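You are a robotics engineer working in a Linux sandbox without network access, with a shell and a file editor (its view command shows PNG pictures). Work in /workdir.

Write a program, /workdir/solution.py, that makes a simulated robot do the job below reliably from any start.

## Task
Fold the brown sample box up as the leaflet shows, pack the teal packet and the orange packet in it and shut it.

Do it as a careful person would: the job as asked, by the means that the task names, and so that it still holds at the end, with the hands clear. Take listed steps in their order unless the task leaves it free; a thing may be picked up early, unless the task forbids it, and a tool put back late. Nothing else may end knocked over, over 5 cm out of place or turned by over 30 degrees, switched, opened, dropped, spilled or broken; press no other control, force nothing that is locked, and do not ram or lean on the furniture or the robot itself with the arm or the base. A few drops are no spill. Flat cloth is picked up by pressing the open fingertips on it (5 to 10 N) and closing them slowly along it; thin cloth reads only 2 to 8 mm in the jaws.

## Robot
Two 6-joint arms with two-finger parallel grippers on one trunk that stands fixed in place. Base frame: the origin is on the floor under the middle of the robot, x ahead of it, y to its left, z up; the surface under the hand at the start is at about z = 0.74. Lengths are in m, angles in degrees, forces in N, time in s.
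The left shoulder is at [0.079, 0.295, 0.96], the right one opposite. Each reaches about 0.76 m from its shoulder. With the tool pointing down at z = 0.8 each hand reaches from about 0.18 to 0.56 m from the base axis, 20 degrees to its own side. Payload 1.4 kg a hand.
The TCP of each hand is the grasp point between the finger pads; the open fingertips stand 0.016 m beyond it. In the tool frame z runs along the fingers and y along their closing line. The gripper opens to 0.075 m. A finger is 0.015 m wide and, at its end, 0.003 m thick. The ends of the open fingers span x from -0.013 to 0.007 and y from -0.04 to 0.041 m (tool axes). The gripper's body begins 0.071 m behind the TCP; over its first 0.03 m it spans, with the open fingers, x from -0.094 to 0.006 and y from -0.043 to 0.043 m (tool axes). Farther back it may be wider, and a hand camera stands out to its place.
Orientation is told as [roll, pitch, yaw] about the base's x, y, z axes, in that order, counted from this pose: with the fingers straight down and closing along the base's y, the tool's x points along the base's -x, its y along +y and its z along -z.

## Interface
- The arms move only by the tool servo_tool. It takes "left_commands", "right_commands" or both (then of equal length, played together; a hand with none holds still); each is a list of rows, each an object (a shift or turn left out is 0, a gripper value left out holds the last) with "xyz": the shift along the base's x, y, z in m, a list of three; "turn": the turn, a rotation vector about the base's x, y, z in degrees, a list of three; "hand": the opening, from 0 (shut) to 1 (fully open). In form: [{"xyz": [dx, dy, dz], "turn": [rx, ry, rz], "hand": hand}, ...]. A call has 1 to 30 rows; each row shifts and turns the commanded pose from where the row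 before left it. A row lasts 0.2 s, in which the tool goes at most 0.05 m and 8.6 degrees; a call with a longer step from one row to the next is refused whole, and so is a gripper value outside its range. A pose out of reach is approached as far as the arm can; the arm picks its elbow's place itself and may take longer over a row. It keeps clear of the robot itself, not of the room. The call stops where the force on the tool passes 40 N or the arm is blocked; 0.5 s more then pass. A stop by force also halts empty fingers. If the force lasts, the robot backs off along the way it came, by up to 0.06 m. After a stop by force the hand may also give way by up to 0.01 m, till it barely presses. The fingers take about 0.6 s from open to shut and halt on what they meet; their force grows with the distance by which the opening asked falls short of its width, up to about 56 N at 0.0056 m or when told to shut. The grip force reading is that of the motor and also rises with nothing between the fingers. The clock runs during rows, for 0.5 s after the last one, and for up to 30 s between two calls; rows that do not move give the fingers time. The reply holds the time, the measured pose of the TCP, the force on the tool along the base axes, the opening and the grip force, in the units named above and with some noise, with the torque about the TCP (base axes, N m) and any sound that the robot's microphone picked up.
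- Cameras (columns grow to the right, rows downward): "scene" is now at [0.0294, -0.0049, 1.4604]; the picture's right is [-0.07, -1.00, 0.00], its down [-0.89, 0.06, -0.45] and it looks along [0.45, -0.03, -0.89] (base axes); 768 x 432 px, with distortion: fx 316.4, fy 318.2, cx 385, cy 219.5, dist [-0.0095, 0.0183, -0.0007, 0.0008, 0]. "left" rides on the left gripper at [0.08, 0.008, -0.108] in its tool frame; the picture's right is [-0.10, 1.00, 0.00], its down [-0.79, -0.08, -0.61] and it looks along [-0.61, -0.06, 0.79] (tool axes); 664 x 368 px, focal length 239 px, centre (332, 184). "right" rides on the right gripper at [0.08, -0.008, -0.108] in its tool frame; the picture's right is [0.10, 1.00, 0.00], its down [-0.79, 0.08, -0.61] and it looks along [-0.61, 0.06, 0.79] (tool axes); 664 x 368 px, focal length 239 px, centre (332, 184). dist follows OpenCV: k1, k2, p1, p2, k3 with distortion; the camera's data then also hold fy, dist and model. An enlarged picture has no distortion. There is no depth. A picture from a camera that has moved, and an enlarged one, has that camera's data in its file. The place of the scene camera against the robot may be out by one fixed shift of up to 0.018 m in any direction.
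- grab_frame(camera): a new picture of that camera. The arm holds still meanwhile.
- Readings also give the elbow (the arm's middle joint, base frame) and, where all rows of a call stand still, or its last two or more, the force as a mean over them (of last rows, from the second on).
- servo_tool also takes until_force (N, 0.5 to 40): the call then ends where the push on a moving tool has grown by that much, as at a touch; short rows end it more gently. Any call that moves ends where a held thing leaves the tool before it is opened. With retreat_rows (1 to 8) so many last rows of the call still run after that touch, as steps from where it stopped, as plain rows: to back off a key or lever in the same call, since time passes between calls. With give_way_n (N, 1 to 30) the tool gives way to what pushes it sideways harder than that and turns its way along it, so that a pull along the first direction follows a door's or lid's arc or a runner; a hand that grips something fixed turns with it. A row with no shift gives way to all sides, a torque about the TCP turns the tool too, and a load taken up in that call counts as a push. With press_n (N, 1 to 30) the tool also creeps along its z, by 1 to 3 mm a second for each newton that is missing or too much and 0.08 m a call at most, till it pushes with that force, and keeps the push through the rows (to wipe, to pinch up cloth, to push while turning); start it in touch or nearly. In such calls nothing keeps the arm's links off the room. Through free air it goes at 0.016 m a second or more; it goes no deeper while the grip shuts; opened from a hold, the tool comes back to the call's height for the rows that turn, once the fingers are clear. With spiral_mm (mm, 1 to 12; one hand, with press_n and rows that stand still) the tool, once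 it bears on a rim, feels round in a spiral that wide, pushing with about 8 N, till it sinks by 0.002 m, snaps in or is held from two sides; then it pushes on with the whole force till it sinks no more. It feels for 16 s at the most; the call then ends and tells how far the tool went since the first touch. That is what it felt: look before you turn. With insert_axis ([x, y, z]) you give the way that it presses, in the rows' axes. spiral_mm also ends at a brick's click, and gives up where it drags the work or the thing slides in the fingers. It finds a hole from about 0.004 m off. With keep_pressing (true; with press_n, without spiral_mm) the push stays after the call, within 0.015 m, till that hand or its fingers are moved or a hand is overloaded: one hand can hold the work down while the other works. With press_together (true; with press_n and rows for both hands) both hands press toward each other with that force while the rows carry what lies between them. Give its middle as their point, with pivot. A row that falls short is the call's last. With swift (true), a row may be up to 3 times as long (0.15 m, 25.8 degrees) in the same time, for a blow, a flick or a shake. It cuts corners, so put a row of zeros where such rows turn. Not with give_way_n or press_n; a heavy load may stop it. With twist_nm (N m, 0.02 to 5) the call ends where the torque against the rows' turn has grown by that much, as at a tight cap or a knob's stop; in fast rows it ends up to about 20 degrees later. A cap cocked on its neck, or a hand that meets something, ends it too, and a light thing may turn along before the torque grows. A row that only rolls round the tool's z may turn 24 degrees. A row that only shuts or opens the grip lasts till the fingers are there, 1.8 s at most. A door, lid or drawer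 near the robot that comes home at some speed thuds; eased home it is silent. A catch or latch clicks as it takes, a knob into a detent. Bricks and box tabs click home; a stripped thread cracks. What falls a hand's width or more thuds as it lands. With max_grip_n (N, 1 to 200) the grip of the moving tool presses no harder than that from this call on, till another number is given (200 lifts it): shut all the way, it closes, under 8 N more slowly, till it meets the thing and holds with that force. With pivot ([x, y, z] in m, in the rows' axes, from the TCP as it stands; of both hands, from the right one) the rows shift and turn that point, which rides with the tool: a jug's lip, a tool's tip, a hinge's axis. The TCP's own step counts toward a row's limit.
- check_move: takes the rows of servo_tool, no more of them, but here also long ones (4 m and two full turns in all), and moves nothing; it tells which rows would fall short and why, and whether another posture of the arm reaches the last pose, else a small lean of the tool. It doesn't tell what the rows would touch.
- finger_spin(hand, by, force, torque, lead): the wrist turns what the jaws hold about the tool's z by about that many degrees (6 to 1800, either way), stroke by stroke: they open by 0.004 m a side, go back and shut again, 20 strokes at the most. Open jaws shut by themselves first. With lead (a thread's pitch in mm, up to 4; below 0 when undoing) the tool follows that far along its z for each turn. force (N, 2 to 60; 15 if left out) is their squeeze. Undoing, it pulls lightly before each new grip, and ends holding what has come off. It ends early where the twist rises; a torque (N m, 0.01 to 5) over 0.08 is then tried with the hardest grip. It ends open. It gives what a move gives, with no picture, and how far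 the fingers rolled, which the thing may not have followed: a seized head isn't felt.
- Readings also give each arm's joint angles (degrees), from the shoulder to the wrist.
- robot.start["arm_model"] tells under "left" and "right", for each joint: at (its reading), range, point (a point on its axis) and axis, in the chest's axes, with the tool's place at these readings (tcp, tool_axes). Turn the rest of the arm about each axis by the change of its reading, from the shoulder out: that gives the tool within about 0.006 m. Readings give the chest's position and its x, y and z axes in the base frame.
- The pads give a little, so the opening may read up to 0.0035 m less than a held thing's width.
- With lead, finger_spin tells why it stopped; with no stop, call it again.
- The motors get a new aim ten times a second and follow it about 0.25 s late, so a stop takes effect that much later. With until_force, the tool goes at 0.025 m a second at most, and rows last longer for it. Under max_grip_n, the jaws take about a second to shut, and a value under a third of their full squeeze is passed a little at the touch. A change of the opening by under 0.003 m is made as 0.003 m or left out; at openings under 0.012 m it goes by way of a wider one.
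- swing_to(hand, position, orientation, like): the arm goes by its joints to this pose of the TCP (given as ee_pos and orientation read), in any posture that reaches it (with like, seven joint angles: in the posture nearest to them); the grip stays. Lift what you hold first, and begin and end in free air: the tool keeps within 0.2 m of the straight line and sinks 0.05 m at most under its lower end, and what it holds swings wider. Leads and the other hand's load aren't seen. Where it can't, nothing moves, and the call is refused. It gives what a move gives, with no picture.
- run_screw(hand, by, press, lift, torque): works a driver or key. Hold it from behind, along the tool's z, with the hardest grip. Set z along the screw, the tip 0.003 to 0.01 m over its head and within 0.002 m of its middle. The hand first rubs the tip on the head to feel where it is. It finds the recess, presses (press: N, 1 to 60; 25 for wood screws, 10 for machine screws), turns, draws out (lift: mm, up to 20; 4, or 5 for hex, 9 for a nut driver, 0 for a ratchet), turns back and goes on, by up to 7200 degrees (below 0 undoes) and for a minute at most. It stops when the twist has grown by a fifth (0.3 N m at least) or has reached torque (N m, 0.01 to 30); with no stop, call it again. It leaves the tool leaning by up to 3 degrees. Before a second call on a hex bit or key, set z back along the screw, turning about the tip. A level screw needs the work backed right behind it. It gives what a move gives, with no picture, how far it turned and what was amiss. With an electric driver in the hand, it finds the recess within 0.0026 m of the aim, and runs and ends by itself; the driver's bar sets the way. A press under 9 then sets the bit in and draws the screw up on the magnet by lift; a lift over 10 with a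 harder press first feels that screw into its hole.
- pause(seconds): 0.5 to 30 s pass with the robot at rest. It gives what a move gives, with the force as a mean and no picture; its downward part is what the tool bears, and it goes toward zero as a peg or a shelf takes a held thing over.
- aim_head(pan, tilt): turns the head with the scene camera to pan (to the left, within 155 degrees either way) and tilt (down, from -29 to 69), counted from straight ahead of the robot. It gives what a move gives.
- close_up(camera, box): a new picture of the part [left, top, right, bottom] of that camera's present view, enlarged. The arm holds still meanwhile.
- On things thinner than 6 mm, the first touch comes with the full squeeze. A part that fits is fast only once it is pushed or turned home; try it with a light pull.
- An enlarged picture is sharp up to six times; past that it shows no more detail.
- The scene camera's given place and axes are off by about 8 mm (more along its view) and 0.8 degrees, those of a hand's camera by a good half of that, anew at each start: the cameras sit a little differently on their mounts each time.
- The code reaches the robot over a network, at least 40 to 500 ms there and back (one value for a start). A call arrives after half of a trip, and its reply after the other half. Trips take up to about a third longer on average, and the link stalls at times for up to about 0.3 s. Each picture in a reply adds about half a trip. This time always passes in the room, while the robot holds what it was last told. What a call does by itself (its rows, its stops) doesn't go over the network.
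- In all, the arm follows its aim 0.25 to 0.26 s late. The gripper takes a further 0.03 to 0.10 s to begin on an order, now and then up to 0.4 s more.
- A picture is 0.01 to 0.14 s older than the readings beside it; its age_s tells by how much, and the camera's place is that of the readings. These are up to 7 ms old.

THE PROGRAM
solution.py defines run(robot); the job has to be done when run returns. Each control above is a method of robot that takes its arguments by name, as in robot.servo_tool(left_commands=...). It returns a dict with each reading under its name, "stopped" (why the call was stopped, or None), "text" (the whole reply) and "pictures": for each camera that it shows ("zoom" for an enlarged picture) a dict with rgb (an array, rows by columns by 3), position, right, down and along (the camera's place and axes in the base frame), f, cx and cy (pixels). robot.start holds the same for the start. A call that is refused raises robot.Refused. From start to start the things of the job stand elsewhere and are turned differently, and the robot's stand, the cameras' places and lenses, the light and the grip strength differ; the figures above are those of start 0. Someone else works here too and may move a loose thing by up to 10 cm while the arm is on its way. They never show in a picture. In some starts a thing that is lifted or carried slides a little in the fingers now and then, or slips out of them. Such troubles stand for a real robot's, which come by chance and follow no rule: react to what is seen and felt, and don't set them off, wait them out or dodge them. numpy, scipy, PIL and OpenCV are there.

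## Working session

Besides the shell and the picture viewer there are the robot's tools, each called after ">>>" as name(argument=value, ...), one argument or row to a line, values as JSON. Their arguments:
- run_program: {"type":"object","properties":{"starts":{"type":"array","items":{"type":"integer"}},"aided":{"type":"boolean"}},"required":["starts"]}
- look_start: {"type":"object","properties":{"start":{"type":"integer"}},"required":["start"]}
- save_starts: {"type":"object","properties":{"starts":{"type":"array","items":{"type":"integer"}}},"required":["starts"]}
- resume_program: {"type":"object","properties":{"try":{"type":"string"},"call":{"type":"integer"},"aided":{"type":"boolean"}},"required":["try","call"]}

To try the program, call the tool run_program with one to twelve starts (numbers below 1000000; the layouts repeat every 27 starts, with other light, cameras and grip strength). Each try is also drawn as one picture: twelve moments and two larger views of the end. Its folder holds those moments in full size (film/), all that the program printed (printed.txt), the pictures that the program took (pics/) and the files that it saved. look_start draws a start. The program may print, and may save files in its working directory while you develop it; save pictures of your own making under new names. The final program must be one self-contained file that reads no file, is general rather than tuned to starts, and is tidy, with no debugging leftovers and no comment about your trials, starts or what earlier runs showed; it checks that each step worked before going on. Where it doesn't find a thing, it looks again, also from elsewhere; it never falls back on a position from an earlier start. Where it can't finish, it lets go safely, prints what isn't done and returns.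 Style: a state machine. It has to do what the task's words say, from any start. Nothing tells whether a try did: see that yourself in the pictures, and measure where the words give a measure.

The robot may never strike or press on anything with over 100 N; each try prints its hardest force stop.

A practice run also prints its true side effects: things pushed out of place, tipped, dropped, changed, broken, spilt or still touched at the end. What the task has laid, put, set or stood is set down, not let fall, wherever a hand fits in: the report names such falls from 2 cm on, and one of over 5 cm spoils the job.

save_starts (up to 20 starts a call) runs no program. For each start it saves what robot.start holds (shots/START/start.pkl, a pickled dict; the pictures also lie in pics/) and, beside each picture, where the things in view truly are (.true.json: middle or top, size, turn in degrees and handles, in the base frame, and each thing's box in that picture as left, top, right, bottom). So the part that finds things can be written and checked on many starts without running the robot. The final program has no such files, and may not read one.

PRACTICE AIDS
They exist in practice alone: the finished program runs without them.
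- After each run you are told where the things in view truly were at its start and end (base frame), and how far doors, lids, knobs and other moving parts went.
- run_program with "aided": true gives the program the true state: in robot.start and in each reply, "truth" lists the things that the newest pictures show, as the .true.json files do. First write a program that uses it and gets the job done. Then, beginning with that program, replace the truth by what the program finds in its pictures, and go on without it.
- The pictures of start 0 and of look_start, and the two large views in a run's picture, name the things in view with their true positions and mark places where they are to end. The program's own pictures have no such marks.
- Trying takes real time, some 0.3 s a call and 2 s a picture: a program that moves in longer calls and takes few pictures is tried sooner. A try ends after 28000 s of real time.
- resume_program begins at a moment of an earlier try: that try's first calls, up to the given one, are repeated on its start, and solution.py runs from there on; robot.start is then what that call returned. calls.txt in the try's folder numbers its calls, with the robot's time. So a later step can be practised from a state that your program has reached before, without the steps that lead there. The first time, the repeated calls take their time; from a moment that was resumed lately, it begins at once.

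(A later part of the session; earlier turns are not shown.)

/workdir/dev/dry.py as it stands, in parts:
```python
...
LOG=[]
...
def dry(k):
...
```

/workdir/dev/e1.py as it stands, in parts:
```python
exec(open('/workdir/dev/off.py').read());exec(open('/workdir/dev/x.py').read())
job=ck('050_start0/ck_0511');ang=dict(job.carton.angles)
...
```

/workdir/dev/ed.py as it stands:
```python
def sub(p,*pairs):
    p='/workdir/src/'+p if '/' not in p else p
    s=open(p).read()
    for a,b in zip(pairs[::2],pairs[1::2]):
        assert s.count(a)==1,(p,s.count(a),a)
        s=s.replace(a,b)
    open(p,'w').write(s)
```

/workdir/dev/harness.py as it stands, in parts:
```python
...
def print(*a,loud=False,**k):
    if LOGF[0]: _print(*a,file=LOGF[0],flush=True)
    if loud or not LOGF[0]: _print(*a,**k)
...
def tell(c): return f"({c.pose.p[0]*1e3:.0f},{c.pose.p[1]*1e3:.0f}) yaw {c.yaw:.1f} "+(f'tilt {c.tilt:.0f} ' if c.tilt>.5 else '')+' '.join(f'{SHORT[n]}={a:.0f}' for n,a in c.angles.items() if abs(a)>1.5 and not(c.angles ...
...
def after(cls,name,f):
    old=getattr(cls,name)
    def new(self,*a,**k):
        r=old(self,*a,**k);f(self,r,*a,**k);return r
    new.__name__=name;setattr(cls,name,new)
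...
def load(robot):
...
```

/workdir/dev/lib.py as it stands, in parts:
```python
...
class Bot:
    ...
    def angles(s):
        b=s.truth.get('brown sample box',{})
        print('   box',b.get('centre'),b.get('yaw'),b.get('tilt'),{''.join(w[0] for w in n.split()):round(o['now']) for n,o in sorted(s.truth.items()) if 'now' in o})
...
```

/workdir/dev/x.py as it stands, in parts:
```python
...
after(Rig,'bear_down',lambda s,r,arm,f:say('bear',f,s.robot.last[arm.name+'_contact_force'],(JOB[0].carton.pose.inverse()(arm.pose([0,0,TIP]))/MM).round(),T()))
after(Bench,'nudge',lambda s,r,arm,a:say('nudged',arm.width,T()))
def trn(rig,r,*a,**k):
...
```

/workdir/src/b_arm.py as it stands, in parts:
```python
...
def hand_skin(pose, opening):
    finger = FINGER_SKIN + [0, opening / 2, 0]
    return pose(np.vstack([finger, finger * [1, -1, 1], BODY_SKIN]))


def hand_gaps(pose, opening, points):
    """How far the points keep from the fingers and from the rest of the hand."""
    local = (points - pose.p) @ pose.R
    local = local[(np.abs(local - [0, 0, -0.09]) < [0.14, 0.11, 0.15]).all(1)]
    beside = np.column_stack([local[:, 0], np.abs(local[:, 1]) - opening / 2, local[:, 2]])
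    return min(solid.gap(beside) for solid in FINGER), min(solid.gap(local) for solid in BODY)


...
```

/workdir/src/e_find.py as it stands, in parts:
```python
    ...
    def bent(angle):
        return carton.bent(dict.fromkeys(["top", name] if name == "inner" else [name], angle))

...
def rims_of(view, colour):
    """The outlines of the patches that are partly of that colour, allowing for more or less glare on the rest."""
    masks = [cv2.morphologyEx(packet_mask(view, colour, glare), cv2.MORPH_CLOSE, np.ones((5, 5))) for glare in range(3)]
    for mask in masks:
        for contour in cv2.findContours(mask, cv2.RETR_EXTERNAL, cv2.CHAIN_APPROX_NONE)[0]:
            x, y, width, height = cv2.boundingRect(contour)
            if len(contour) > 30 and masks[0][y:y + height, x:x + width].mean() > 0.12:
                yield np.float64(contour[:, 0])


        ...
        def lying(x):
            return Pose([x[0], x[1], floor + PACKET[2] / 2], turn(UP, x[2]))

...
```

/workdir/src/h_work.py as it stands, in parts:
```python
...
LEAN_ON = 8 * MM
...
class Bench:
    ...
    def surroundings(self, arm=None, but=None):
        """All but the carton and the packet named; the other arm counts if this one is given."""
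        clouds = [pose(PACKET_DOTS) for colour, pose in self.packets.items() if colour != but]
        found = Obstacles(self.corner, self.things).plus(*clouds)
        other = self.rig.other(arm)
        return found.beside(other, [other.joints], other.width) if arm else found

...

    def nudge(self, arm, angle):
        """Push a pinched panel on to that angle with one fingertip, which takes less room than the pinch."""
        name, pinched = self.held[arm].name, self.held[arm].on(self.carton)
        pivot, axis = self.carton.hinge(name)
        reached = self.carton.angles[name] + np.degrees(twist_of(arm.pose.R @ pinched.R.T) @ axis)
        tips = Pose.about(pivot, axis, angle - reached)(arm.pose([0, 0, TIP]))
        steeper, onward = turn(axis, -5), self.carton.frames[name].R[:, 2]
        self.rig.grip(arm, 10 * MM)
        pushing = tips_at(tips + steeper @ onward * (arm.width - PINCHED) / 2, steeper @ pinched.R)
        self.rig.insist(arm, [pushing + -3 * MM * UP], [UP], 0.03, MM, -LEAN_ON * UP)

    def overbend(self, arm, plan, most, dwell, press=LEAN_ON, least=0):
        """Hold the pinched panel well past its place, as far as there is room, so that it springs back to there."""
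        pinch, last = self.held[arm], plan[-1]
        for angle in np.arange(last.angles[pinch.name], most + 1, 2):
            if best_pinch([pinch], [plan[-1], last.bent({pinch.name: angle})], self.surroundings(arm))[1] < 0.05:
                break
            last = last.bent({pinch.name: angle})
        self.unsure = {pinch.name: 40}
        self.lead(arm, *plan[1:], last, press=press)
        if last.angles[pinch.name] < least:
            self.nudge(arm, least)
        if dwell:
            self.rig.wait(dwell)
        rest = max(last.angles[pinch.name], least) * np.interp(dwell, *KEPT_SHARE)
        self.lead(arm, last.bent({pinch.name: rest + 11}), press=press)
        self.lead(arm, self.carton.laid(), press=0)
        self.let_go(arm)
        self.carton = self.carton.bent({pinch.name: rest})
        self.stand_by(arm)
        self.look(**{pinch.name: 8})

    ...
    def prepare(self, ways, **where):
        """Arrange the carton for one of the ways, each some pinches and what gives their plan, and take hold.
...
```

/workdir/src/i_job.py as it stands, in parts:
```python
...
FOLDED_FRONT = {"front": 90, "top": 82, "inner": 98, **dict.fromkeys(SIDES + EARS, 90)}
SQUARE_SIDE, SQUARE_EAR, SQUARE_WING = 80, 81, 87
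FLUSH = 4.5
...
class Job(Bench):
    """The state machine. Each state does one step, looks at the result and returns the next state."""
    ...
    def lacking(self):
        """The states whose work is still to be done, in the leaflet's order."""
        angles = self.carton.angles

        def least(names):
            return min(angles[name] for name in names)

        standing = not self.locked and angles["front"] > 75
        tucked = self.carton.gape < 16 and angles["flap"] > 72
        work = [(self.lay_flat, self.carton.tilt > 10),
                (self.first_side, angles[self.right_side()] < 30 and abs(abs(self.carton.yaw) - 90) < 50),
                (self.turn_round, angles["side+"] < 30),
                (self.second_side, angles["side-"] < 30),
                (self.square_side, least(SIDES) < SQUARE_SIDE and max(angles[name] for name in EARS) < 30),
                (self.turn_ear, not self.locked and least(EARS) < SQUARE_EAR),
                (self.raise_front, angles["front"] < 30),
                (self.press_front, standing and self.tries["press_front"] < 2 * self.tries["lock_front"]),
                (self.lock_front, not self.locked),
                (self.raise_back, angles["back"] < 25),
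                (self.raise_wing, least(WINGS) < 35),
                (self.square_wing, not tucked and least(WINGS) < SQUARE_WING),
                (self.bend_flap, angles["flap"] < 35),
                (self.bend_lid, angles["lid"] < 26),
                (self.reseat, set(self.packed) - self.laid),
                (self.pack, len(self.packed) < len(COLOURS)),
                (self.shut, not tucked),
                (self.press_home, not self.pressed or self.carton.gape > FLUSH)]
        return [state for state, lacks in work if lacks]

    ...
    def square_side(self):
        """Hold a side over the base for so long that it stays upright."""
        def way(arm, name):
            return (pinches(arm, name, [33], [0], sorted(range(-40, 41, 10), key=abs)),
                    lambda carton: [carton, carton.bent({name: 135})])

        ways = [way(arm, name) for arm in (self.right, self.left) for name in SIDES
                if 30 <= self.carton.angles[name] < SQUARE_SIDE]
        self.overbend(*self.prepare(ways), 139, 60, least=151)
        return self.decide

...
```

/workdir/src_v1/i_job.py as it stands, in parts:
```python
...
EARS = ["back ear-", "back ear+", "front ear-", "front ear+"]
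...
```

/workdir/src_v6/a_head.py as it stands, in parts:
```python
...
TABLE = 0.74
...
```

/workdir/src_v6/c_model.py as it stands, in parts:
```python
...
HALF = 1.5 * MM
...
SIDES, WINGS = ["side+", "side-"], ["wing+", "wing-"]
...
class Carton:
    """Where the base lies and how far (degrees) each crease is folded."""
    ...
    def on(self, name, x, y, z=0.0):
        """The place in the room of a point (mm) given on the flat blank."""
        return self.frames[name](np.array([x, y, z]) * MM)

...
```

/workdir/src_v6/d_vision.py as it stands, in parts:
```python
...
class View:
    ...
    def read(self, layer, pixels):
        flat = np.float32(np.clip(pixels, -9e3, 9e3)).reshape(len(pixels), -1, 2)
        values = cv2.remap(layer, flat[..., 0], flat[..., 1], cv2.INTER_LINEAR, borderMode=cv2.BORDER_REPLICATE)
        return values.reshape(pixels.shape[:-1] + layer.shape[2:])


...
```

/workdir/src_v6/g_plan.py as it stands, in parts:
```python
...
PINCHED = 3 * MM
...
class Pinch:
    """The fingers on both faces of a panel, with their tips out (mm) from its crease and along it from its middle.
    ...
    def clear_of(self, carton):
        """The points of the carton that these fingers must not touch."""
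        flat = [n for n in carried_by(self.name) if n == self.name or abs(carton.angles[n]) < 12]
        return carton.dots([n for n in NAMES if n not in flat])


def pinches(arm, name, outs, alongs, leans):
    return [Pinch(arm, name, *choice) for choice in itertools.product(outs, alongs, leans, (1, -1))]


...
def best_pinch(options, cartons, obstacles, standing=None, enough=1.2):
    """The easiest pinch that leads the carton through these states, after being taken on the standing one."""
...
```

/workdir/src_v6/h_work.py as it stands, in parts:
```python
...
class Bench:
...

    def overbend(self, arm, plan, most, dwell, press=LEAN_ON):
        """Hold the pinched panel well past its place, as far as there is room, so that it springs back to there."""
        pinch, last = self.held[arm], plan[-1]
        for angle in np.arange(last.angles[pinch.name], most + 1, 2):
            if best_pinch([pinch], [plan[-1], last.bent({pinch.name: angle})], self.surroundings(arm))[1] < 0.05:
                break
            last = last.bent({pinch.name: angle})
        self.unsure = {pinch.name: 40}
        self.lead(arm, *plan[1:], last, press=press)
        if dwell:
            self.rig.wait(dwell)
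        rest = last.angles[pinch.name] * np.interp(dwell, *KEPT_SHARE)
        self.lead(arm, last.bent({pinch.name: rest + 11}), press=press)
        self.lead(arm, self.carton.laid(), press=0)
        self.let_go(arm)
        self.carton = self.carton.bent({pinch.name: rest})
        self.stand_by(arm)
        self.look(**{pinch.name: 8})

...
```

```bash
cd /workdir && cat dev/dry.py | head -80; cat dev/off.py | head -50; sed -n 90,242p src/b_arm.py
```

```text
"""dry.py LAYOUTS: planning only, perfect robot"""
exec(open('/workdir/dev/off.py').read())
import signal,os
def drive(rig,paths,pace=1,openings=None):
    for arm,path in paths.items():
        arm.wanted=arm.joints=path[-1];arm.pose=arm.goal
        if openings and arm in openings and openings[arm]!=arm.opening: arm.opening=arm.width=openings[arm]
    rig.robot.n+=1
Rig.bear_down=lambda *a:None;Rig.drive=drive;Rig.settle=lambda *a:None;Rig.wait=lambda *a:None;Rig.insist=lambda s,arm,pose,*a,**k:s.follow(arm,pose)
def grip(rig,arm,o,**k):
    arm.opening=arm.width=o;h=JOB[0].held.get(arm);h=h if isinstance(h,Pinch) else None
    if o==0 and k: arm.width=.0085 if h and h.name=='front' else .048 if k['max_grip_n']<20 else .002;rig.clicks+=2*bool(h and h.name=='front')
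Rig.grip=grip;Rig.squeeze=lambda s,arm,o,f:grip(s,arm,o,max_grip_n=f)
rng=np.random.default_rng(1)
def look(job,**k):
    c=job.carton
    if c.tilt<1 and not job.held: job.carton=Carton.lying(*(c.pose.p[:2]+rng.normal(0,.003,2)),c.yaw+rng.normal(0,1.2),c.angles)
Job.look=look
def locate(s,c):
    if c not in s.packets: s.packed[c]=np.array([s.free_half(c)*.028,0,0])
Job.locate=locate
Rig.view=lambda *a:None
_nudge=Job.nudge
def nudge(s,arm,angle):
    p=s.held[arm];c=s.carton;arm.pose=p.on(c);g0=s.surroundings(arm).plus(p.clear_of(c)).gaps(arm,arm.joints_for(arm.pose),PINCHED)
    _nudge(s,arm,angle);g=s.surroundings(arm).plus(p.clear_of(c)).gaps(arm,arm.joints,arm.width)
    LOG.append(f'N{p.choice}{c.angles[p.name]:.0f} {(g0/MM).round()}{(g/MM).round()} sp{spare(arm.joints):.0f}')
Job.nudge=nudge
def find_packet(v,colour,*a): return JOB[0].packets.get(colour)
_slide=Job.slide
def slide(s,arms,frame,spots,shift,*a,**k):
    r=_slide(s,arms,frame,spots,shift,*a,**k)
    for c,p in s.packets.items():
        if p is frame: s.packets[c]=p+.8*shift;LOG.append('DRAG')
    return r
Job.slide=slide
LOG=[]
def say(*a):
    if a[0]=='carry to': LOG.append(f'>({a[1][0]*100:.0f},{a[1][1]*100:.0f},{a[2]})')
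    elif a[0]=='pinch': LOG.append(a[1][0].upper())
def T(): return ''
AB=dict(first_side='s1',second_side='s2',square_side='sq',turn_ear='ear',raise_front='fr',lock_front='lock',raise_back='bk',raise_wing='w',square_wing='W',bend_flap='fl',bend_lid='lid')
def dry(k):
    job=pickle.load(open(f'/workdir/dev/stock/{k}.pkl','rb')) if str(k).isdigit() else pickle.load(open(sorted(glob.glob(f'/workdir/runs/{k}/ck_*pack.pkl'))[0],'rb'))[0];JOB[0]=job;LOG.clear();job.rig.robot=types.SimpleNamespace(n=0)
    for k_,v in Job(types.SimpleNamespace(start=st0)).__dict__.items(): job.__dict__.setdefault(k_,v)
    for a in job.rig.arms: a.holds=False;a.mishaps=[]
    t0=time.time();n=0;st=job.decide
    try:
        while n<45:
            st=job.decide() if st==job.decide else st;n+=1;job.tries[st and st.__name__]+=1
            if st==job.finish or st.__name__==os.environ.get('STOP'): break
            LOG.append(' '+AB.get(st.__name__,st.__name__)+':');t=time.time();st=st()
            if time.time()-t>25: LOG.append(f'[{time.time()-t:.0f}s]')
        else: LOG.append(' LOOP')
    except Trouble as e:
        LOG.append(f' FAIL {e} {[f.name for f in traceback.extract_tb(sys.exc_info()[2])][1:]} {tell(job.carton)}');pickle.dump(job,open(f'/tmp/dry_{k}.pkl','wb'))
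    print(k,np.round(job.corner,2),''.join(LOG),f'| {time.time()-t0:.0f}s carries {sum(l[0]==">" for l in LOG)}',flush=True)
if __name__=='__main__':
    for k in sys.argv[1:]: dry(k)
"""offline: whole program + harness, with checkpoints"""
import glob,pickle,sys,json,time
for f in sorted(glob.glob('/workdir/src/*.py')): exec(compile(open(f).read(),f,'exec'))
MAXT=3;RESUME=GOTO=STOP=None
exec(compile(open('/workdir/dev/harness.py').read(),'harness','exec'))
st0=pickle.load(open('/workdir/shots/0/start.pkl','rb'));L,Rt=Arm('left',st0),Arm('right',st0)
def ck(f): return pickle.load(open(glob.glob('/workdir/runs/'+f+'*')[0],'rb'))[0]
def obs(f): return pickle.load(open(glob.glob('/workdir/runs/'+f+'*')[0],'rb'))
def draw(carton,view,col=(0,255,0),im=None,k=1):
    if im is None: im=cv2.resize(view.rgb[...,::-1].copy(),None,fx=k,fy=k)
    o=Outline(carton,view)
    for p,n,t,a,b,fr in zip(o.pixels,o.normal,o.tangent,o.inner,o.outer,o.free):
        for d in {a,b}:
            q=(p+n*d+.5)*k-.5
            cv2.line(im,tuple(np.int32((q-t*1.5)*16)),tuple(np.int32((q+t*1.5)*16)),col if fr else (255,255,0),1,cv2.LINE_AA,4)
    return im
def mont(ims,cols,f='/workdir/pics/m.png',size=None):
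    size=size or ims[0].shape[1::-1]
    ims=[cv2.resize(i,size,interpolation=cv2.INTER_AREA) for i in ims];ims+=[np.zeros_like(ims[0])]*(-len(ims)%cols)
    cv2.imwrite(f,np.vstack([np.hstack(ims[k:k+cols]) for k in range(0,len(ims),cols)]))
def posed(arm,pose,w=PINCHED):
    a=Arm(arm.name,st0);a.joints=a.wanted=a.joints_for(pose);a.pose=pose;a.width=a.opening=w;return a
def bodies(arm,pose,w=PINCHED): return np.vstack(arm.bodies(arm.joints_for(pose),w))
def fmt(r): return '   --    ' if r[0] is None else f'{r[1]:5.2f} '+str(r[0].choice).replace(' ','')
def cyl(x,y,r=.028,h=.055): return np.array([[x+r*np.cos(a),y+r*np.sin(a),TABLE+z] for a in np.arange(0,6.28,.5) for z in(.01,.03,h)])
def fix(views):
    for v in views:
        v.play=np.zeros((6,6))
        if v.arm:
            a=v.arm;a.__dict__.setdefault('drift',np.zeros(6));a.joints=v.joints;a.pose=a.pose_of(a.joints);v.play=a.play_of(v.position)
    return views
        self.foot = np.array([0.06, 0.3 * self.side, 0.96])
        self.errors, self.drift = np.zeros(6), np.zeros(6)
        self.mount = Pose()
        self.edges = np.array([-FRICTION_LAG, FRICTION_LAG])
        self.take(reply)
        self.opening = min(self.width, WIDE)
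        self.holds = False
        self.mishaps = []
        self.forget_aim()

    def take(self, reply):
        turned = Rotation.from_euler("xyz", reply[self.name + "_orientation"], degrees=True).as_matrix()
        self.read = Pose(reply[self.name + "_ee_pos"], turned @ np.diag([-1.0, 1.0, -1.0]))
        self.joints = self.solve(self.read, stretch=True)
        self.pose = self.pose_of(self.joints)
        self.width = reply[self.name + "_gripper_width"]

    def forget_aim(self):
        self.aim, self.wanted, self.way = self.read, self.joints, np.zeros(6)

    @property
    def goal(self):
        return self.pose_of(self.wanted)

    def chain(self, joints):
        """Elbow, end of the forearm, wrist centre and tool pose."""
        azimuth, shoulder, elbow, pitch, side, roll = np.radians(joints)
        ahead = np.array([math.cos(azimuth), math.sin(azimuth), 0.0])
        left = np.array([-ahead[1], ahead[0], 0.0])

        def rising(angle):
            return ahead * math.cos(angle) + UP * math.sin(angle)

        slope = math.pi / 2 - shoulder - elbow - pitch
        first = self.foot + 0.02 * ahead + UPPER_ARM * rising(math.pi / 2 - shoulder)
        second = first + FOREARM * rising(math.radians(ELBOW_SET) - shoulder - elbow)
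        centre = second + WRIST * rising(slope)
        z = rising(slope) * math.cos(side) + left * math.sin(side)
        x, y = rising(slope - math.pi / 2), left * math.cos(side) - rising(slope) * math.sin(side)
        R = np.array([x * math.cos(roll) + y * math.sin(roll), y * math.cos(roll) - x * math.sin(roll), z]).T
        return first, second, centre, Pose(centre - R @ WRIST_IN_TOOL, R)

    def solve(self, pose, stretch=False):
        """The joints for a read pose, or None where it is too far."""
        w = pose(WRIST_IN_TOOL) - self.foot
        azimuth = math.atan2(w[1], w[0])
        ahead = np.array([math.cos(azimuth), math.sin(azimuth), 0.0])
        x, y, z = pose.R.T
        side = math.asin(min(1.0, max(-1.0, z[1] * ahead[0] - z[0] * ahead[1])))
        slope = math.atan2(z[2], z @ ahead)
        slope -= 2 * math.pi * (slope > math.pi / 2)
        out, high = w @ ahead - 0.02 - WRIST * math.cos(slope), w[2] - WRIST * math.sin(slope)
        span = math.hypot(out, high)
        cosine = (UPPER_ARM ** 2 + span ** 2 - FOREARM ** 2) / (2 * UPPER_ARM * span)
        if cosine > 1 and not stretch:
            return None
        upper = math.atan2(high, out) + math.acos(min(1.0, cosine))
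        fore = math.atan2(high - UPPER_ARM * math.sin(upper), out - UPPER_ARM * math.cos(upper))
        plain = ahead * math.sin(slope) - UP * math.cos(slope)
        set_off = math.radians(ELBOW_SET - 90)
        return np.degrees([azimuth, math.pi / 2 - upper, set_off + upper - fore, fore - set_off - slope, side,
                           math.atan2(-y @ plain, x @ plain)])

    def pose_of(self, joints):
        return self.chain(joints + self.errors + self.drift)[3]

    def joints_for(self, pose, stretch=False):
        joints = self.solve(pose, stretch)
        return None if joints is None else joints - self.errors - self.drift

    def trust(self, joints):
        """A rating that is low near the postures in which this arm has just had trouble."""
        return min((0.3 + np.abs(joints - posture).max() / 30 for posture in self.mishaps), default=2.0)

    def drifted(self, drift):
        """Note by how much the joints are off, in this posture, beyond their usual errors."""
        self.drift = drift
        self.pose = self.pose_of(self.joints)

    def play_of(self, point):
        """The shift of a point that rides on the tool, and the tool's turn, for a degree of each joint."""
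        motions = [self.pose_of(self.joints + joint) @ self.pose.inverse() for joint in np.eye(6)]
        return np.transpose([[*(motion(point) - point), *twist_of(motion.R)] for motion in motions])

    def yielding(self, joints):
        """The degrees that each joint gives, and the way that the fingertips give, under a newton from below."""
        heights = np.array([self.pose_of(q)([0, 0, TIP])[2] for q in joints + np.eye(7, 6, -1)])
        levers = np.degrees(heights[1:] - heights[0])
        return np.degrees(levers / STIFFNESS), levers @ (levers / STIFFNESS)

    def path_through(self, poses, tolerance=0.015):
        """The joints along straight lines through the poses, or as near to them as the arm gets."""
        poses = [self.goal, *poses]
        poses = [pose for a, b in zip(poses, poses[1:]) for pose in a.line_to(b)]
        path = [bounded(self.joints_for(pose, stretch=True)) for pose in poses]
        if any(self.pose_of(joints).apart(pose)[0] > tolerance for joints, pose in zip(path, poses)):
            raise Trouble(f"the {self.name} arm cannot reach that far")
        return path

    def links(self, joints):
        """Points along the middle of the arm, from above the elbow to the motor that stands out from the wrist."""
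        elbow, end, centre, _ = self.chain(joints + self.errors + self.drift)
        square = turn(toward(joints[0] + 90), -90)
        knee = elbow + (end - elbow) * 0.14 + square @ (end - elbow) * 0.17
        motor = centre + square @ (centre - end)
        return np.vstack([np.linspace(self.foot, elbow, 6)[3:], np.linspace(knee, end, 6),
                          np.linspace(end, centre, 3)[1:], np.linspace(centre, motor, 3)[1:]])

    def bodies(self, joints, opening):
        """The hand and forearm, each convex piece as a set of points."""
        fingers = [(solid.skin + [0, opening / 2, 0]) * [1, s, 1] for solid in FINGER for s in (1, -1)]
        pose, balls = self.pose_of(joints), self.links(joints)[:, None] + LINK_RADII[:, None, None] * BALL
        return [pose(piece) for piece in fingers + [solid.skin for solid in BODY]] + list(np.hstack([balls[1:], balls[:-1]]))

    def rows_to(self, joints):
        """The rows (mostly one) that bring the arm to these joints, led ahead by what friction holds back."""
        self.way = np.clip(self.way + (joints - self.wanted) / 0.15, -1, 1)
        self.wanted = joints
        lead = self.edges.mean(0) + self.way * (self.edges[1] - self.edges[0]) / 2
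        before, self.aim = self.aim, self.chain(np.clip(joints + lead, LOWEST, HIGHEST))[3]
        return rows_between(before, self.aim)

    def aim_before(self, rest):
        """Where the arm aims while these of its rows are still to be run."""
        aim = self.aim
        for row in rest[::-1]:
            aim = Pose(aim.p - row["xyz"], twist(-np.radians(row["turn"])) @ aim.R)
        return aim

    def rows_back(self, rest):
        """After a stop: the rows to where the rest of the rows begin, and that rest."""
        return rows_between(self.read, self.aim_before(rest)) + rest

    def fall_short(self, rest, distance, angle):
        """Note that the row before this rest has fallen short by so much, and so will the rest."""
        aim = self.aim_before(rest)
        spin = capped(twist_of(self.read.R @ aim.R.T), math.radians(angle))
        self.aim = Pose(self.aim.p + capped(self.read.p - aim.p, distance), twist(spin) @ self.aim.R)

    def learn_lag(self, free):
        """Note how far each joint stopped short, and turn those that went too far.

        In an arm that moves freely, a lag beyond what friction makes tells that the robot aims elsewhere.
        """
        lag = self.solve(self.aim, stretch=True) - self.joints
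        if free and np.abs(lag).max() > GREATEST_LAG:
            lag = lag * GREATEST_LAG / np.abs(lag).max() / 2
            self.aim = self.chain(self.joints + lag)[3]
        for edge, sign in zip(self.edges, (-1, 1)):
            sliding = self.way * sign > 0.9
            edge[sliding] = np.clip(lag, sign * FRICTION_LAG - 1.2, sign * FRICTION_LAG + 1.2)[sliding]
        short = self.wanted - self.joints
        self.way = np.where(np.abs(short) > 0.07, np.sign(short), 0.8 * self.way)
```

```bash
cd /workdir && cat > /tmp/c1.py <<'E'
exec(open('/workdir/dev/off.py').read())
for other in (48,88):
  print('other',other)
  for out in (23,28,33,37):
    row=[]
    for lean in range(-50,51,10):
        best=None
        for flip in (1,):
            p=Pinch(Rt,'side+',out,0,lean,flip)
            m=0
            for a in range(130,160):
                c=Carton.lying(.4,0,-90,{'side-':other,'side+':a})
                pose=p.on(c);f,b=hand_gaps(pose,PINCHED,p.clear_of(c));t=hand_skin(pose,PINCHED)[:,2].min()-TABLE
                if min(f,b)<HALF+.0006 or t<.004: break
                m=a
            row.append(m)
    print(out,row)
E
python3 /tmp/c1.py; ls runs/094_start59/film | head -20
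```

```text
other 48
23 [0, 145, 153, 155, 156, 157, 153, 147, 137, 0, 0]
28 [0, 149, 153, 153, 155, 157, 154, 149, 140, 0, 0]
33 [131, 151, 153, 153, 155, 157, 155, 150, 143, 0, 0]
37 [136, 153, 153, 153, 154, 156, 156, 152, 144, 132, 0]
other 88
23 [0, 144, 144, 144, 144, 149, 149, 147, 137, 0, 0]
28 [0, 144, 144, 144, 144, 144, 144, 149, 140, 0, 0]
33 [131, 144, 144, 144, 144, 144, 144, 144, 143, 0, 0]
37 [136, 144, 144, 144, 144, 144, 144, 144, 144, 132, 0]
00_0s.png
01_67s.png
02_106s.png
03_170s.png
04_271s.png
05_459s.png
06_720s.png
07_943s.png
08_1163s.png
09_1447s.png
10_1705s.png
11_1999s.png
```

```bash
cd /workdir && cat > /tmp/c2.py <<'E'
exec(open('/workdir/dev/off.py').read())
import re
for run in ['094_start59','094_start60','094_start64','094_start67','094_start73','094_start74','094_start76','094_start80','089_start51']:
    f=sorted(glob.glob(f'/workdir/runs/{run}/ck_*square_side.pkl'))[0]
    job=pickle.load(open(f,'rb'))[0]
    for a in job.rig.arms: a.mishaps=[]
    print(run,tell(job.carton),job.corner)
    for name,oth in (('side+','side-'),('side-','side+')):
      for other in (46,90):
        res=[]
        c0=job.carton.bent({oth:other,name:46})
        for arm in job.rig.arms:
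            for p in pinches(arm,name,[23,28,33],[0],range(-40,41,10)):
                sc=best_pinch([p],[c0,c0.bent({name:135})],job.surroundings(),c0)[1]
                if sc<.3: continue
                m=135
                for a in range(137,153,2):
                    if best_pinch([p],[c0.bent({name:135}),c0.bent({name:a})],job.surroundings())[1]<.05: break
                    m=a
                res.append((m,round(sc,1),arm.name[0],p.choice[0],p.choice[2],p.choice[3]))
        print('  ',name,other,str(sorted(res)[::-1][:5]).replace('np.float64','').replace(' ',''))
E
time python3 /tmp/c2.py
```

```text
094_start59 (442,-153) yaw -99.0 s+=47 s-=48 (np.float64(0.2619946979079017), np.float64(-0.26899374725393527))
   side+ 46 [(151,(1.8),'r',33,-30,1),(151,(1.0),'r',33,-40,1),(151,(0.9),'r',28,-30,1),(151,(0.7),'r',28,-40,1),(149,2.0,'r',33,-20,1)]
   side+ 90 [(143,(1.9),'r',33,-20,1),(143,(1.8),'r',33,-30,1),(143,(1.1),'r',28,-20,1),(143,(1.0),'r',33,-40,1),(143,(0.9),'r',28,-30,1)]
   side- 46 [(151,(0.7),'r',28,40,-1),(151,(0.5),'r',33,40,-1)]
   side- 90 [(143,(0.7),'r',28,40,-1),(143,(0.5),'r',33,40,-1)]
094_start60 (424,-105) yaw -70.5 s+=42 s-=48 (np.float64(0.2751532176356955), np.float64(-0.18382834815712673))
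   side+ 46 [(151,2.0,'r',33,-10,1),(151,2.0,'r',33,-20,1),(151,2.0,'r',28,-10,1),(151,2.0,'r',28,-20,1),(151,2.0,'r',23,-10,1)]
   side+ 90 [(143,(1.9),'r',33,-10,1),(143,(1.9),'r',33,-20,1),(143,(1.9),'r',33,-30,1),(143,(1.9),'r',28,-10,1),(143,(1.9),'r',28,-20,1)]
   side- 46 [(151,(1.8),'r',33,30,-1),(151,(1.2),'r',33,20,-1),(151,(1.1),'r',28,20,-1),(151,(1.0),'r',33,40,-1),(151,(0.9),'r',28,30,-1)]
   side- 90 [(143,(1.8),'r',33,30,-1),(143,(1.2),'r',33,20,-1),(143,(1.1),'r',28,20,-1),(143,(1.0),'r',33,40,-1),(143,(0.9),'r',28,30,-1)]
094_start64 (418,-114) yaw -109.7 s+=43 s-=48 (np.float64(0.22003838987087104), np.float64(-0.22981968290147772))
   side+ 46 [(143,(1.3),'r',33,-30,1),(143,(0.9),'r',28,-30,1),(137,(0.8),'r',28,-20,1),(137,(0.6),'r',33,-20,1)]
   side+ 90 [(143,(1.3),'r',33,-30,1),(143,(0.9),'r',28,-30,1),(137,(0.8),'r',28,-20,1),(137,(0.6),'r',33,-20,1)]
   side- 46 [(147,(0.7),'l',28,40,-1),(145,(1.0),'l',33,40,-1)]
   side- 90 [(143,(1.0),'l',33,40,-1),(143,(0.7),'l',28,40,-1)]
094_start67 (441,-55) yaw -101.2 s+=46 s-=47 (np.float64(0.2136229550071386), np.float64(-0.184078046082487))
   side+ 46 [(149,(0.7),'r',28,-40,1),(147,(1.0),'r',33,-40,1),(141,(0.9),'r',28,-30,1),(139,(1.5),'r',33,-30,1)]
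   side+ 90 [(143,(1.0),'r',33,-40,1),(143,(0.7),'r',28,-40,1),(141,(0.9),'r',28,-30,1),(139,(1.5),'r',33,-30,1)]
   side- 46 [(151,(0.7),'l',28,40,-1),(149,(1.0),'l',33,40,-1)]
   side- 90 [(143,(1.0),'l',33,40,-1),(143,(0.7),'l',28,40,-1)]
094_start73 (380,-92) yaw -96.0 s+=43 s-=47 (np.float64(0.19189901473350193), np.float64(-0.2210223989967702))
   side+ 46 [(151,(1.1),'r',33,-30,1),(151,(0.9),'r',28,-30,1),(147,(1.1),'r',28,-20,1),(145,2.0,'r',33,-20,1),(139,(1.0),'r',28,-10,1)]
   side+ 90 [(143,(1.9),'r',33,-20,1),(143,(1.1),'r',33,-30,1),(143,(1.1),'r',28,-20,1),(143,(0.9),'r',28,-30,1),(139,(1.0),'r',28,-10,1)]
   side- 46 [(137,(1.0),'l',33,40,-1),(137,(0.7),'l',28,40,-1)]
   side- 90 [(137,(1.0),'l',33,40,-1),(137,(0.7),'l',28,40,-1)]
094_start74 (453,-163) yaw -98.3 s+=49 s-=47 (np.float64(0.3010496290931534), np.float64(-0.2817890911294475))
   side+ 46 [(151,2.0,'r',33,-20,1),(151,(1.8),'r',33,-30,1),(151,(1.1),'r',28,-20,1),(151,(1.0),'r',33,-40,1),(151,(0.9),'r',28,-30,1)]
   side+ 90 [(143,(1.9),'r',33,-20,1),(143,(1.8),'r',33,-30,1),(143,(1.1),'r',28,-20,1),(143,(1.0),'r',33,-40,1),(143,(0.9),'r',28,-30,1)]
   side- 46 [(151,(1.0),'r',33,40,-1),(151,(0.7),'r',28,40,-1)]
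   side- 90 [(143,(1.0),'r',33,40,-1),(143,(0.7),'r',28,40,-1)]
094_start76 (404,-51) yaw -96.7 s+=45 s-=47 (np.float64(0.21487557854790637), np.float64(-0.18010465613625823))
   side+ 46 [(151,(0.7),'r',33,-40,1),(151,(0.7),'r',28,-40,1),(145,(0.9),'r',28,-30,1),(143,(1.8),'r',33,-30,1),(137,(0.8),'r',28,-20,1)]
   side+ 90 [(143,(1.8),'r',33,-30,1),(143,(0.9),'r',28,-30,1),(143,(0.7),'r',33,-40,1),(143,(0.7),'r',28,-40,1),(137,(0.8),'r',28,-20,1)]
   side- 46 [(147,(1.0),'l',33,40,-1),(147,(0.7),'l',28,40,-1),(137,(0.9),'l',28,30,-1),(135,0.6,'l',33,30,-1)]
   side- 90 [(143,(1.0),'l',33,40,-1),(143,(0.7),'l',28,40,-1),(137,(0.9),'l',28,30,-1),(135,0.6,'l',33,30,-1)]
094_start80 (447,-57) yaw 85.9 s-=49 (np.float64(0.21052111951076585), np.float64(-0.18697524640397975))
   side+ 46 [(139,(0.8),'l',28,40,-1),(137,(0.9),'l',33,40,-1)]
   side+ 90 [(139,(0.8),'l',28,40,-1),(137,(0.9),'l',33,40,-1)]
   side- 46 [(151,(0.9),'r',33,-40,1),(149,(0.8),'r',28,-40,1),(147,(0.9),'r',28,-30,1),(145,(1.8),'r',33,-30,1),(137,(0.8),'r',28,-20,1)]
   side- 90 [(143,(1.8),'r',33,-30,1),(143,(0.9),'r',33,-40,1),(143,(0.9),'r',28,-30,1),(143,(0.8),'r',28,-40,1),(137,(0.8),'r',28,-20,1)]
089_start51 (393,0) yaw -81.0 s+=47 s-=48 (np.float64(0.18804670907677454), np.float64(-0.12058518472136963))
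   side+ 46 [(151,(1.8),'r',33,-30,1),(151,(1.0),'r',33,-40,1),(151,(0.9),'r',28,-30,1),(151,(0.7),'r',28,-40,1),(141,(1.1),'r',28,-20,1)]
   side+ 90 [(143,(1.8),'r',33,-30,1),(143,(1.0),'r',33,-40,1),(143,(0.9),'r',28,-30,1),(143,(0.7),'r',28,-40,1),(141,(1.1),'r',28,-20,1)]
   side- 46 [(135,(0.3),'l',28,30,-1)]
   side- 90 [(135,(0.3),'l',28,30,-1)]
real	0m17.398s
user	0m17.518s
sys	0m0.044s
```

```bash
cd /workdir && python3 - <<'E'
import sys,re; sys.path.insert(0,'dev')
from ed import sub
s=open('src/h_work.py').read()
a=s.index('    def nudge(self'); b=s.index('    def overbend(')
s=s[:a]+s[b:]
open('src/h_work.py','w').write(s)
sub('h_work.py','press=LEAN_ON, least=0):','press=LEAN_ON):',
'''        if last.angles[pinch.name] < least:
            self.nudge(arm, least)
''','',
'max(last.angles[pinch.name], least) *','last.angles[pinch.name] *')
sub('i_job.py','''        """Hold a side over the base for so long that it stays upright."""
        def way(arm, name):
            return (pinches(arm, name, [33], [0], sorted(range(-40, 41, 10), key=abs)),
                    lambda carton: [carton, carton.bent({name: 135})])

        ways = [way(arm, name) for arm in (self.right, self.left) for name in SIDES
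                if 30 <= self.carton.angles[name] < SQUARE_SIDE]
        self.overbend(*self.prepare(ways), 139, 60, least=151)
''','''        """Hold a side over the base for so long that it stays upright; the first one leaves less room for the second."""
        def way(arm, name):
            return (pinches(arm, name, [28, 33], [0], sorted(range(-40, 41, 10), key=abs)),
                    lambda carton: [carton, carton.bent({name: peak})])

        peak = 148 if max(self.carton.angles[name] for name in SIDES) < 65 else 139
        ways = [way(arm, name) for arm in (self.right, self.left) for name in SIDES
                if 30 <= self.carton.angles[name] < SQUARE_SIDE]
        self.overbend(*self.prepare(ways), 152, 60)
''',
'(self.turn_ear, not self.locked and least(EARS) < SQUARE_EAR)','(self.turn_ear, angles["front"] < 30 and least(EARS) < SQUARE_EAR)',
'SQUARE_SIDE, SQUARE_EAR, SQUARE_WING = 80, 81, 87','SQUARE_SIDE, SQUARE_EAR, SQUARE_WING = 79, 82, 87')
x=open('dev/x.py').read()
x=x[:x.index("after(Bench,'nudge'")]
open('dev/x.py','w').write(x)
d=open('dev/dry.py').read()
a=d.index('_nudge=Job.nudge');b=d.index('def find_packet')
d=d[:a]+'''_lead=Job.lead
def lead(s,arm,*c,**k):
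    n=s.held[arm].name
    if n in SIDES and c[-1].angles[n]>120: LOG.append(f'{n[-1]}{s.held[arm].choice}{c[-1].angles[n]:.0f}'.replace(' ',''))
    _lead(s,arm,*c,**k)
Job.lead=lead
'''+d[b:]
open('dev/dry.py','w').write(d)
E
(STOP=turn_ear timeout 550 python3 dev/dry.py 0 1 2 3 4 5 6 7 8 9 10 11 12 13 > /tmp/d1.txt 2>&1 &  STOP=turn_ear timeout 550 python3 dev/dry.py 14 15 16 17 18 19 20 21 22 23 24 25 26 > /tmp/d2.txt 2>&1; wait); cat /tmp/d1.txt /tmp/d2.txt
```

```text
0 [ 0.21 -0.18]  s1: s1:R s2:RL sq:L-(33,0,30,-1)152 sq:>(42,-10,-105)RR+(33,0,-30,1)143 | 4s carries 1
1 [ 0.16 -0.23]  s1: s1:R s2:>(38,-11,-80)RRL sq:R+(33,0,-10,1)152 sq:>(38,-11,-90)RR-(33,0,40,-1)143 | 4s carries 2
2 [ 0.31 -0.33]  s1: s1:R s2:>(42,-21,-100)RRL sq:R-(33,0,30,-1)152 sq:R+(33,0,-10,1)143 | 4s carries 1
3 [ 0.26 -0.28]  s1: s1:R s2:RL sq:>(42,-16,-90)LR-(33,0,30,-1)152 sq:R+(33,0,-10,1)143 | 4s carries 1
4 [ 0.21 -0.28]  s1: s1:R turn_round: sq:>(38,-8,150)RR-(28,0,-10,1)152 turn_round:>(44,-14,175)R>(41,-21,-100)R s1:R sq:R+(28,0,-20,1)143 | 3s carries 3
5 [ 0.26 -0.28]  s1: s1:R s2:RL sq:R+(33,0,-20,1)150 sq:R-(33,0,40,-1)143 | 3s carries 0
6 [ 0.26 -0.18]  s1: s1:R s2:RL sq:R-(33,0,30,-1)152 sq:R+(33,0,-10,1)143 | 4s carries 0
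7 [ 0.26 -0.28]  s1: s1:R s2:>(42,-16,-90)RRL sq:R-(28,0,30,-1)152 sq:R+(33,0,-10,1)141 | 4s carries 1
8 [ 0.16 -0.18]  s1: s1:R s2:RL sq:R+(33,0,-20,1)152 sq:>(38,-6,-105)RL-(28,0,30,-1)143 | 4s carries 1
9 [ 0.21 -0.23]  s1: s1:R s2:>(38,-11,-80)RRL sq:R+(33,0,-10,1)152 sq:>(38,-11,-90)RR-(33,0,40,-1)143 | 5s carries 2
10 [ 0.21 -0.23]  s1: s1:R s2:>(38,-11,-110)RRL sq:>(38,-7,-120)LL-(28,0,20,-1)150 sq:>(38,-7,-75)RR+(33,0,-10,1)143 | 4s carries 3
11 [ 0.31 -0.28]  s1: s1:R s2:>(42,-16,-90)RRL sq:R-(33,0,30,-1)152 sq:R+(33,0,-10,1)143 | 4s carries 1
12 [ 0.31 -0.13]  s1: s1:R s2:>(42,-1,-110)RRL sq:L-(33,0,20,-1)152 sq:>(42,-5,-90)RR+(28,0,-30,1)143 | 4s carries 2
13 [ 0.21 -0.18]  s1: s1:R s2:RL sq:>(42,-6,-120)LL-(33,0,30,-1)152 sq:>(42,-10,-105)RR+(33,0,-30,1)143 | 4s carries 2
14 [ 0.26 -0.28]  s1: s1:R s2:RL sq:>(42,-16,-90)LR+(33,0,-10,1)152 sq:R-(28,0,30,-1)143 | 5s carries 1
15 [ 0.21 -0.28]  s1: s1:R s2:>(42,-16,-90)RRL sq:R+(33,0,-10,1)150 sq:R-(33,0,30,-1)143 | 4s carries 1
16 [ 0.26 -0.28]  s1: s1:R s2:RL sq:R+(33,0,-20,1)152 sq:R-(33,0,40,-1)143 | 3s carries 0
17 [ 0.21 -0.28]  s1: s1:R s2:>(42,-16,-110)RRL sq:>(42,-16,-90)LR+(33,0,-10,1)150 sq:R-(28,0,30,-1)143 | 4s carries 2
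18 [ 0.31 -0.28]  s1: s1:R s2:RL sq:>(42,-16,-90)LR+(33,0,-10,1)152 sq:R-(28,0,30,-1)143 | 4s carries 1
19 [ 0.16 -0.23]  s1: s1:R s2:RL sq:>(38,-11,-75)LR+(33,0,-10,1)152 sq:R-(33,0,20,-1)143 | 3s carries 1
20 [ 0.31 -0.28]  s1: s1:R s2:RL sq:R+(33,0,-20,1)150 sq:R-(33,0,40,-1)143 | 3s carries 0
21 [ 0.26 -0.18]  s1: s1:R s2:RL sq:>(42,-6,-120)LL-(33,0,30,-1)152 sq:>(42,-10,-105)RR+(28,0,-30,1)141 | 4s carries 2
22 [ 0.21 -0.18]  s1: s1:R s2:RL sq:>(38,-2,-105)LL-(33,0,30,-1)152 sq:>(42,-10,-105)RR+(33,0,-30,1)143 | 4s carries 2
23 [ 0.16 -0.23]  s1: s1:R turn_round: sq:>(38,-7,150)RR-(28,0,-10,1)152 turn_round:>(44,-9,175)R>(41,-16,-100)R s1:R sq:R+(33,0,-30,1)143 | 3s carries 3
24 [ 0.16 -0.13]  s1: s1:R s2:RL sq:>(38,-5,-75)LR+(33,0,-20,1)152 sq:>(38,-5,-105)RL-(33,0,30,-1)143 | 3s carries 2
25 [ 0.16 -0.13]  s1: s1:R s2:RL sq:L-(33,0,30,-1)152 sq:>(38,-5,-90)RR+(33,0,-30,1)143 | 3s carries 1
26 [ 0.21 -0.18]  s1:R turn_round: sq:>(38,-6,150)RR-(33,0,-20,1)152 turn_round:>(44,-4,175)R>(41,-11,-100)L s1:R sq:R+(28,0,-30,1)143 | 3s carries 3
```

```bash
cd /workdir && for s in 104 84; do echo "=========== $s"; grep -v " L \| S \|insist" runs/095_start$s/log.txt | sed -n '/raise_back/,$p' | cut -c1-210 | head -60; done
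```

```text
=========== 104
=== 1007 t=2470 real=3016 raise_back (376,-145) yaw -166.2 be+=90 be-=93
 [1007] carry to [ 0.38  -0.059] -150
 [1007] pinch right side+ (23, 0, 0, 1)
 [1013] look m=0.44/327 moved 0,0 err 3.5 10.7 0.9 fe+=95/90 fe-=94/90 f=96/90 t=128/80 i=127/98 r[0,2,2]
 [1022] look m=0.47/318 moved 5,1 err 2.0 10.5 0.9 fe+=95/90 fe-=94/90 f=96/90 t=128/80 i=127/98 r[,1,-2,-1]
 [1022] pinch right side+ (23, -25, -30, 1)
 [1027] look m=0.40/209 moved 1,0 err 1.6 9.8 1.2 fe+=95/90 fe-=94/90 f=96/90 t=128/80 i=127/98 r[1,2,1]
 [1036] held 10 (410,-126) yaw -153.3 tilt 89 b=82 l=4
 [1042] look m=0.39/230 moved 2,0 err 2.1 10.5 1.4 fe+=95/90 fe-=94/90 f=96/90 t=128/80 i=127/98 b=37/38 r[,1,,1,-1]
=== 1042 t=2558 real=3130 raise_wing (381,-71) yaw -151.9 b=38
 [1042] pinch right wing+ (22, -20, 30, 1)
 [1047] look m=0.47/380 moved 0,0 err 1.9 10.6 1.2 fe+=95/90 fe-=94/90 f=96/90 t=128/80 i=127/98 r[,2,-1,,3]
 [1063] look m=0.49/485 moved 3,1 err 2.2 10.5 1.2 fe+=95/90 fe-=94/90 f=96/90 t=128/80 i=127/98 w+=57/58 r[0,0,1]
=== 1063 t=2601 real=3186 raise_wing (383,-68) yaw -152.6 b=36 w+=58
 [1063] carry to [ 0.38  -0.059] -60
 [1063] pinch right side+ (23, 0, 0, 1)
 [1068] look m=0.43/294 moved 1,0 err 2.4 9.8 1.3 fe+=95/90 fe-=94/90 f=96/90 t=128/80 i=127/98 r[1,0,2]
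 [1082] look m=0.48/395 moved 0,0 err 1.4 9.5 1.5 fe+=95/90 fe-=94/90 f=96/90 t=128/80 i=127/98 r[,1,-1,-2]
 [1082] pinch left wing- (22, 5, -15, -1)
 [1087] look m=0.52/367 moved 0,0 err 1.3 9.6 1.5 fe+=95/90 fe-=94/90 f=96/90 t=128/80 i=127/98 l[3,1,1]
 [1103] look m=0.51/531 moved 4,0 err 1.9 9.5 1.4 fe+=95/90 fe-=94/90 f=96/90 t=128/80 i=127/98 w-=55/56 l[,2,,0,-2]
=== 1103 t=2686 real=3284 square_wing (381,-72) yaw -61.9 b=36 w+=58 w-=56
 [1110] look m=0.10/389 moved 186,13 err -17.9 49.8 -23.4 TILT 35/91 fe+=95/90 be+=89/107 fe-=94/90 be-=94/107 f=96/90 t=128/80 i=127/99 b=35/91 l=-0/27 w-=55/28 l[-4,-1,-4] r[-3,-1,,1]
TROUBLE [1110] square_wing: the carton does not look as it should ['look']
     l err [ 27.5 -14.7  57.7] [-8.6 -6.4 -1.8] w 0.0024 F [-3.1, 2.0, 9.9]
     r err [46.8  8.1 73.7] [  3.1 -13.2  -0.5] w 0.0 F [-8.6, -4.1, 11.6]
square_wing: the carton does not look as it should
=== 1110 t=2707 real=3311 recover (597,-106) yaw -24.1 tilt 91 b=91 l=27 w+=58 w-=28
TRUE [90.5, 80.4, 98.6, 91.2, 26.6, 0.1] [[-251.0, 54.0, 4.0], [-163.0, 152.0, 74.0]]
END 1110 real=3311 survey calibrate first_sidex3 turn_round square_side turn_round first_side square_sidex4 turn_earx4 raise_front lock_front recover lock_front recover lock_front recover lock_front recover loc
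=========== 84
=== 871 t=2044 real=2664 raise_back (394,-50) yaw 164.1 be+=89 be-=94
 [871] carry to [ 0.38  -0.039] -135
 [871] pinch right side+ (23, 0, 0, -1)
 [876] look m=0.63/247 moved 1,0 err -10.6 -0.4 -0.1 be-=90/94 r[,2,-2,,0]
 [886] look m=0.60/221 moved 6,0 err -10.5 -1.0 -0.3 be-=90/94 r[,0,,0,-1]
 [886] pinch right side+ (23, -25, -45, 1)
 [892] look m=0.51/151 moved 2,1 err -12.5 -0.7 0.5 be-=90/94 r[,2,-1,-1]
 [899] held 10 (437,-75) yaw -135.2 tilt 88 b=88
 [905] look m=0.49/180 moved 1,1 err -13.2 -0.7 0.4 b=42/42 r[-1,,0,-1]
=== 905 t=2129 real=2767 raise_wing (391,-34) yaw -133.8 b=42
 [905] pinch right wing+ (22, -20, 15, 1)
 [911] look m=0.52/326 moved 2,0 err -11.0 -0.3 -0.1 w+=-2/1 r[,4,-2,,2]
 [927] look m=0.58/455 moved 4,1 err -11.1 -0.5 -0.0 w+=60/59 r[,0,,0,-1]
=== 927 t=2173 real=2823 raise_wing (395,-33) yaw -134.6 b=40 w+=59
 [927] carry to [ 0.38  -0.039] -45
 [927] pinch right side+ (23, 0, 0, 1)
 [932] look m=0.54/301 moved 1,0 err -10.5 -0.7 0.2 r[,2,-1,,0]
 [945] look m=0.60/401 moved 2,1 err -11.6 -1.3 0.3 r[0,0,1]
 [945] pinch left wing- (22, 20, -15, -1)
 [950] look m=0.64/352 moved 0,0 err -11.9 -1.3 0.1 l[,0,-3,,3]
 [967] look m=0.57/501 moved 6,1 err -11.4 -1.0 0.4 w-=56/56 l[2,1,2]
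=== 967 t=2258 real=2928 square_wing (398,-42) yaw -45.5 b=39 w+=59 w-=56
 [967] carry to [ 0.38  -0.039] -90
 [967] pinch right side+ (23, 0, 0, 1)
 [972] look m=0.63/415 moved 0,0 err -11.3 -1.1 0.5 r[,1,-1,,1]
 [986] look m=0.60/359 moved 2,0 err -11.4 -0.7 0.2 r[-1,,2,-1]
 [993] look m=0.32/362 moved 10,0 err -6.4 1.4 -0.3 l[,5,-5,,0] r[,1,,0,-6]
 [1013] held 8 (413,-43) yaw -90.6 tilt 39 b=39 w+=164 w-=54
 [1019] look m=0.35/390 moved 42,39 err -8.7 -1.3 1.3 TILT 0/10 b=35/38 w+=102/96 l[-2,,3,-4] r[-1,,5,,0]
 [1026] look m=0.34/396 moved 14,0 err 0.9 1.2 0.7 TILT 35/39 b=35/38 w+=102/96 l[,5,12,,0] r[,5,-2,,1]
   !! 1040 servo_tool ['left OOR: row 2 (row 2: the arm would meet the other arm; short by 0.003 m and 0.0 degrees)']
   !! 1041 servo_tool ['left OOR: row 1 (row 1: the arm would meet the other arm; short by 0.004 m and 0.0 degrees)']
   !! 1042 servo_tool ['left OOR: row 1 (row 1: the arm would meet the other arm; short by 0.004 m and 0.0 degrees)']
   !! 1043 servo_tool ['left OOR: row 1 (row 1: the arm would meet the other arm; short by 0.014 m and 0.0 degrees)']
     l err [0. 0. 0.] [0. 0. 0.] w 0.0 F [-12.8, 12.8, 0.4]
     r err [ 3.3 -3.5 30.4] [-0.4 -0.8 -0.2] w 0.0 F [-4.1, -2.0, 12.3]
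square_wing: a move led out of reach
=== 1043 t=2432 real=3151 recover (415,-42) yaw -90.1 tilt 39 b=38 w+=96 w-=80
 [1059] look m=0.59/717 moved 0,0 err -11.1 -0.2 0.1 w-=56/56 l[2,1,2] r[,1,-2,,0]
=== 1059 t=2470 real=3195 square_wing (390,-84) yaw -94.5 b=39 w+=96 w-=56
 [1059] carry to [ 0.38  -0.039] -90
 [1059] pinch right side+ (23, 0, 0, 1)
 [1063] look m=0.59/581 moved 0,0 err -11.0 -0.4 0.2 l[0,0,0] r[,1,-1,,0]
 [1077] look m=0.60/577 moved 4,0 err -11.2 -0.2 0.2 l[2,0,1] r[,0,-1,-2]
 [1083] look m=0.39/400 moved 9,1 err -4.4 0.2 0.4 l[,1,,3,-1] r[,1,,0,-2]
 [1113] held 16 (411,-53) yaw -90.0 tilt 38 b=38 w+=96 w-=54
 [1119] look m=0.60/471 moved 5,1 err -10.9 0.1 0.2 w-=45/45 l[-1,-6,,0] r[-4,,1,,2]
=== 1119 t=2583 real=3329 lay_flat (411,-53) yaw -90.0 tilt 38 b=38 w+=96 w-=45
 [1119] pinch left side- (23, 0, 45, -1)
 [1124] look m=0.58/254 moved 0,0 err -10.6 0.3 0.1 s-=93/89 l[,1,-4,,1]
   ?? settle left left 1.5mm 0.3deg [ 0.2  0.   0.1  0.1 -0.1 -0. ] elbow 66.0
      hist 4.8 err [-0.2 -0.7  0.9] lag [ 0.9 -0.4  0.1] way [ 1.  -0.7  1. ]
      hist 4.9 err [ 0.2 -1.2  0.6] lag [ 0.7  0.6 -1. ] way [ 1.  1. -1.]
      hist 3.7 err [-0.2  1.1 -0.9] lag [-0.5 -0.5 -0.1] way [-1.  1. -1.]
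      hist 2.1 err [-0.2  0.6 -0.7] lag [ 0.8 -1.7  0.8] way [ 1. -1.  1.]
      hist 6.7 err [-0.2 -0.9  0.2] lag [ 1.1 -0.9  0.6] way [ 1. -1.  1.]
      hist 4.8 err [ 0.2 -1.1  0.3] lag [ 0.8  0.6 -0.4] way [ 1.  1. -1.]
 [1142] look m=0.59/309 moved 4,0 err -11.0 -0.1 0.2 l[,0,,3,-2]
=== 1142 t=2621 real=3364 square_wing (402,-52) yaw -90.0 b=38 w+=96 w-=45
 [1149] look m=0.24/297 moved 58,14 err -7.9 4.6 -3.5 TILT 37/21 l[-4,-4,-1] r[,1,-3,,0]
```

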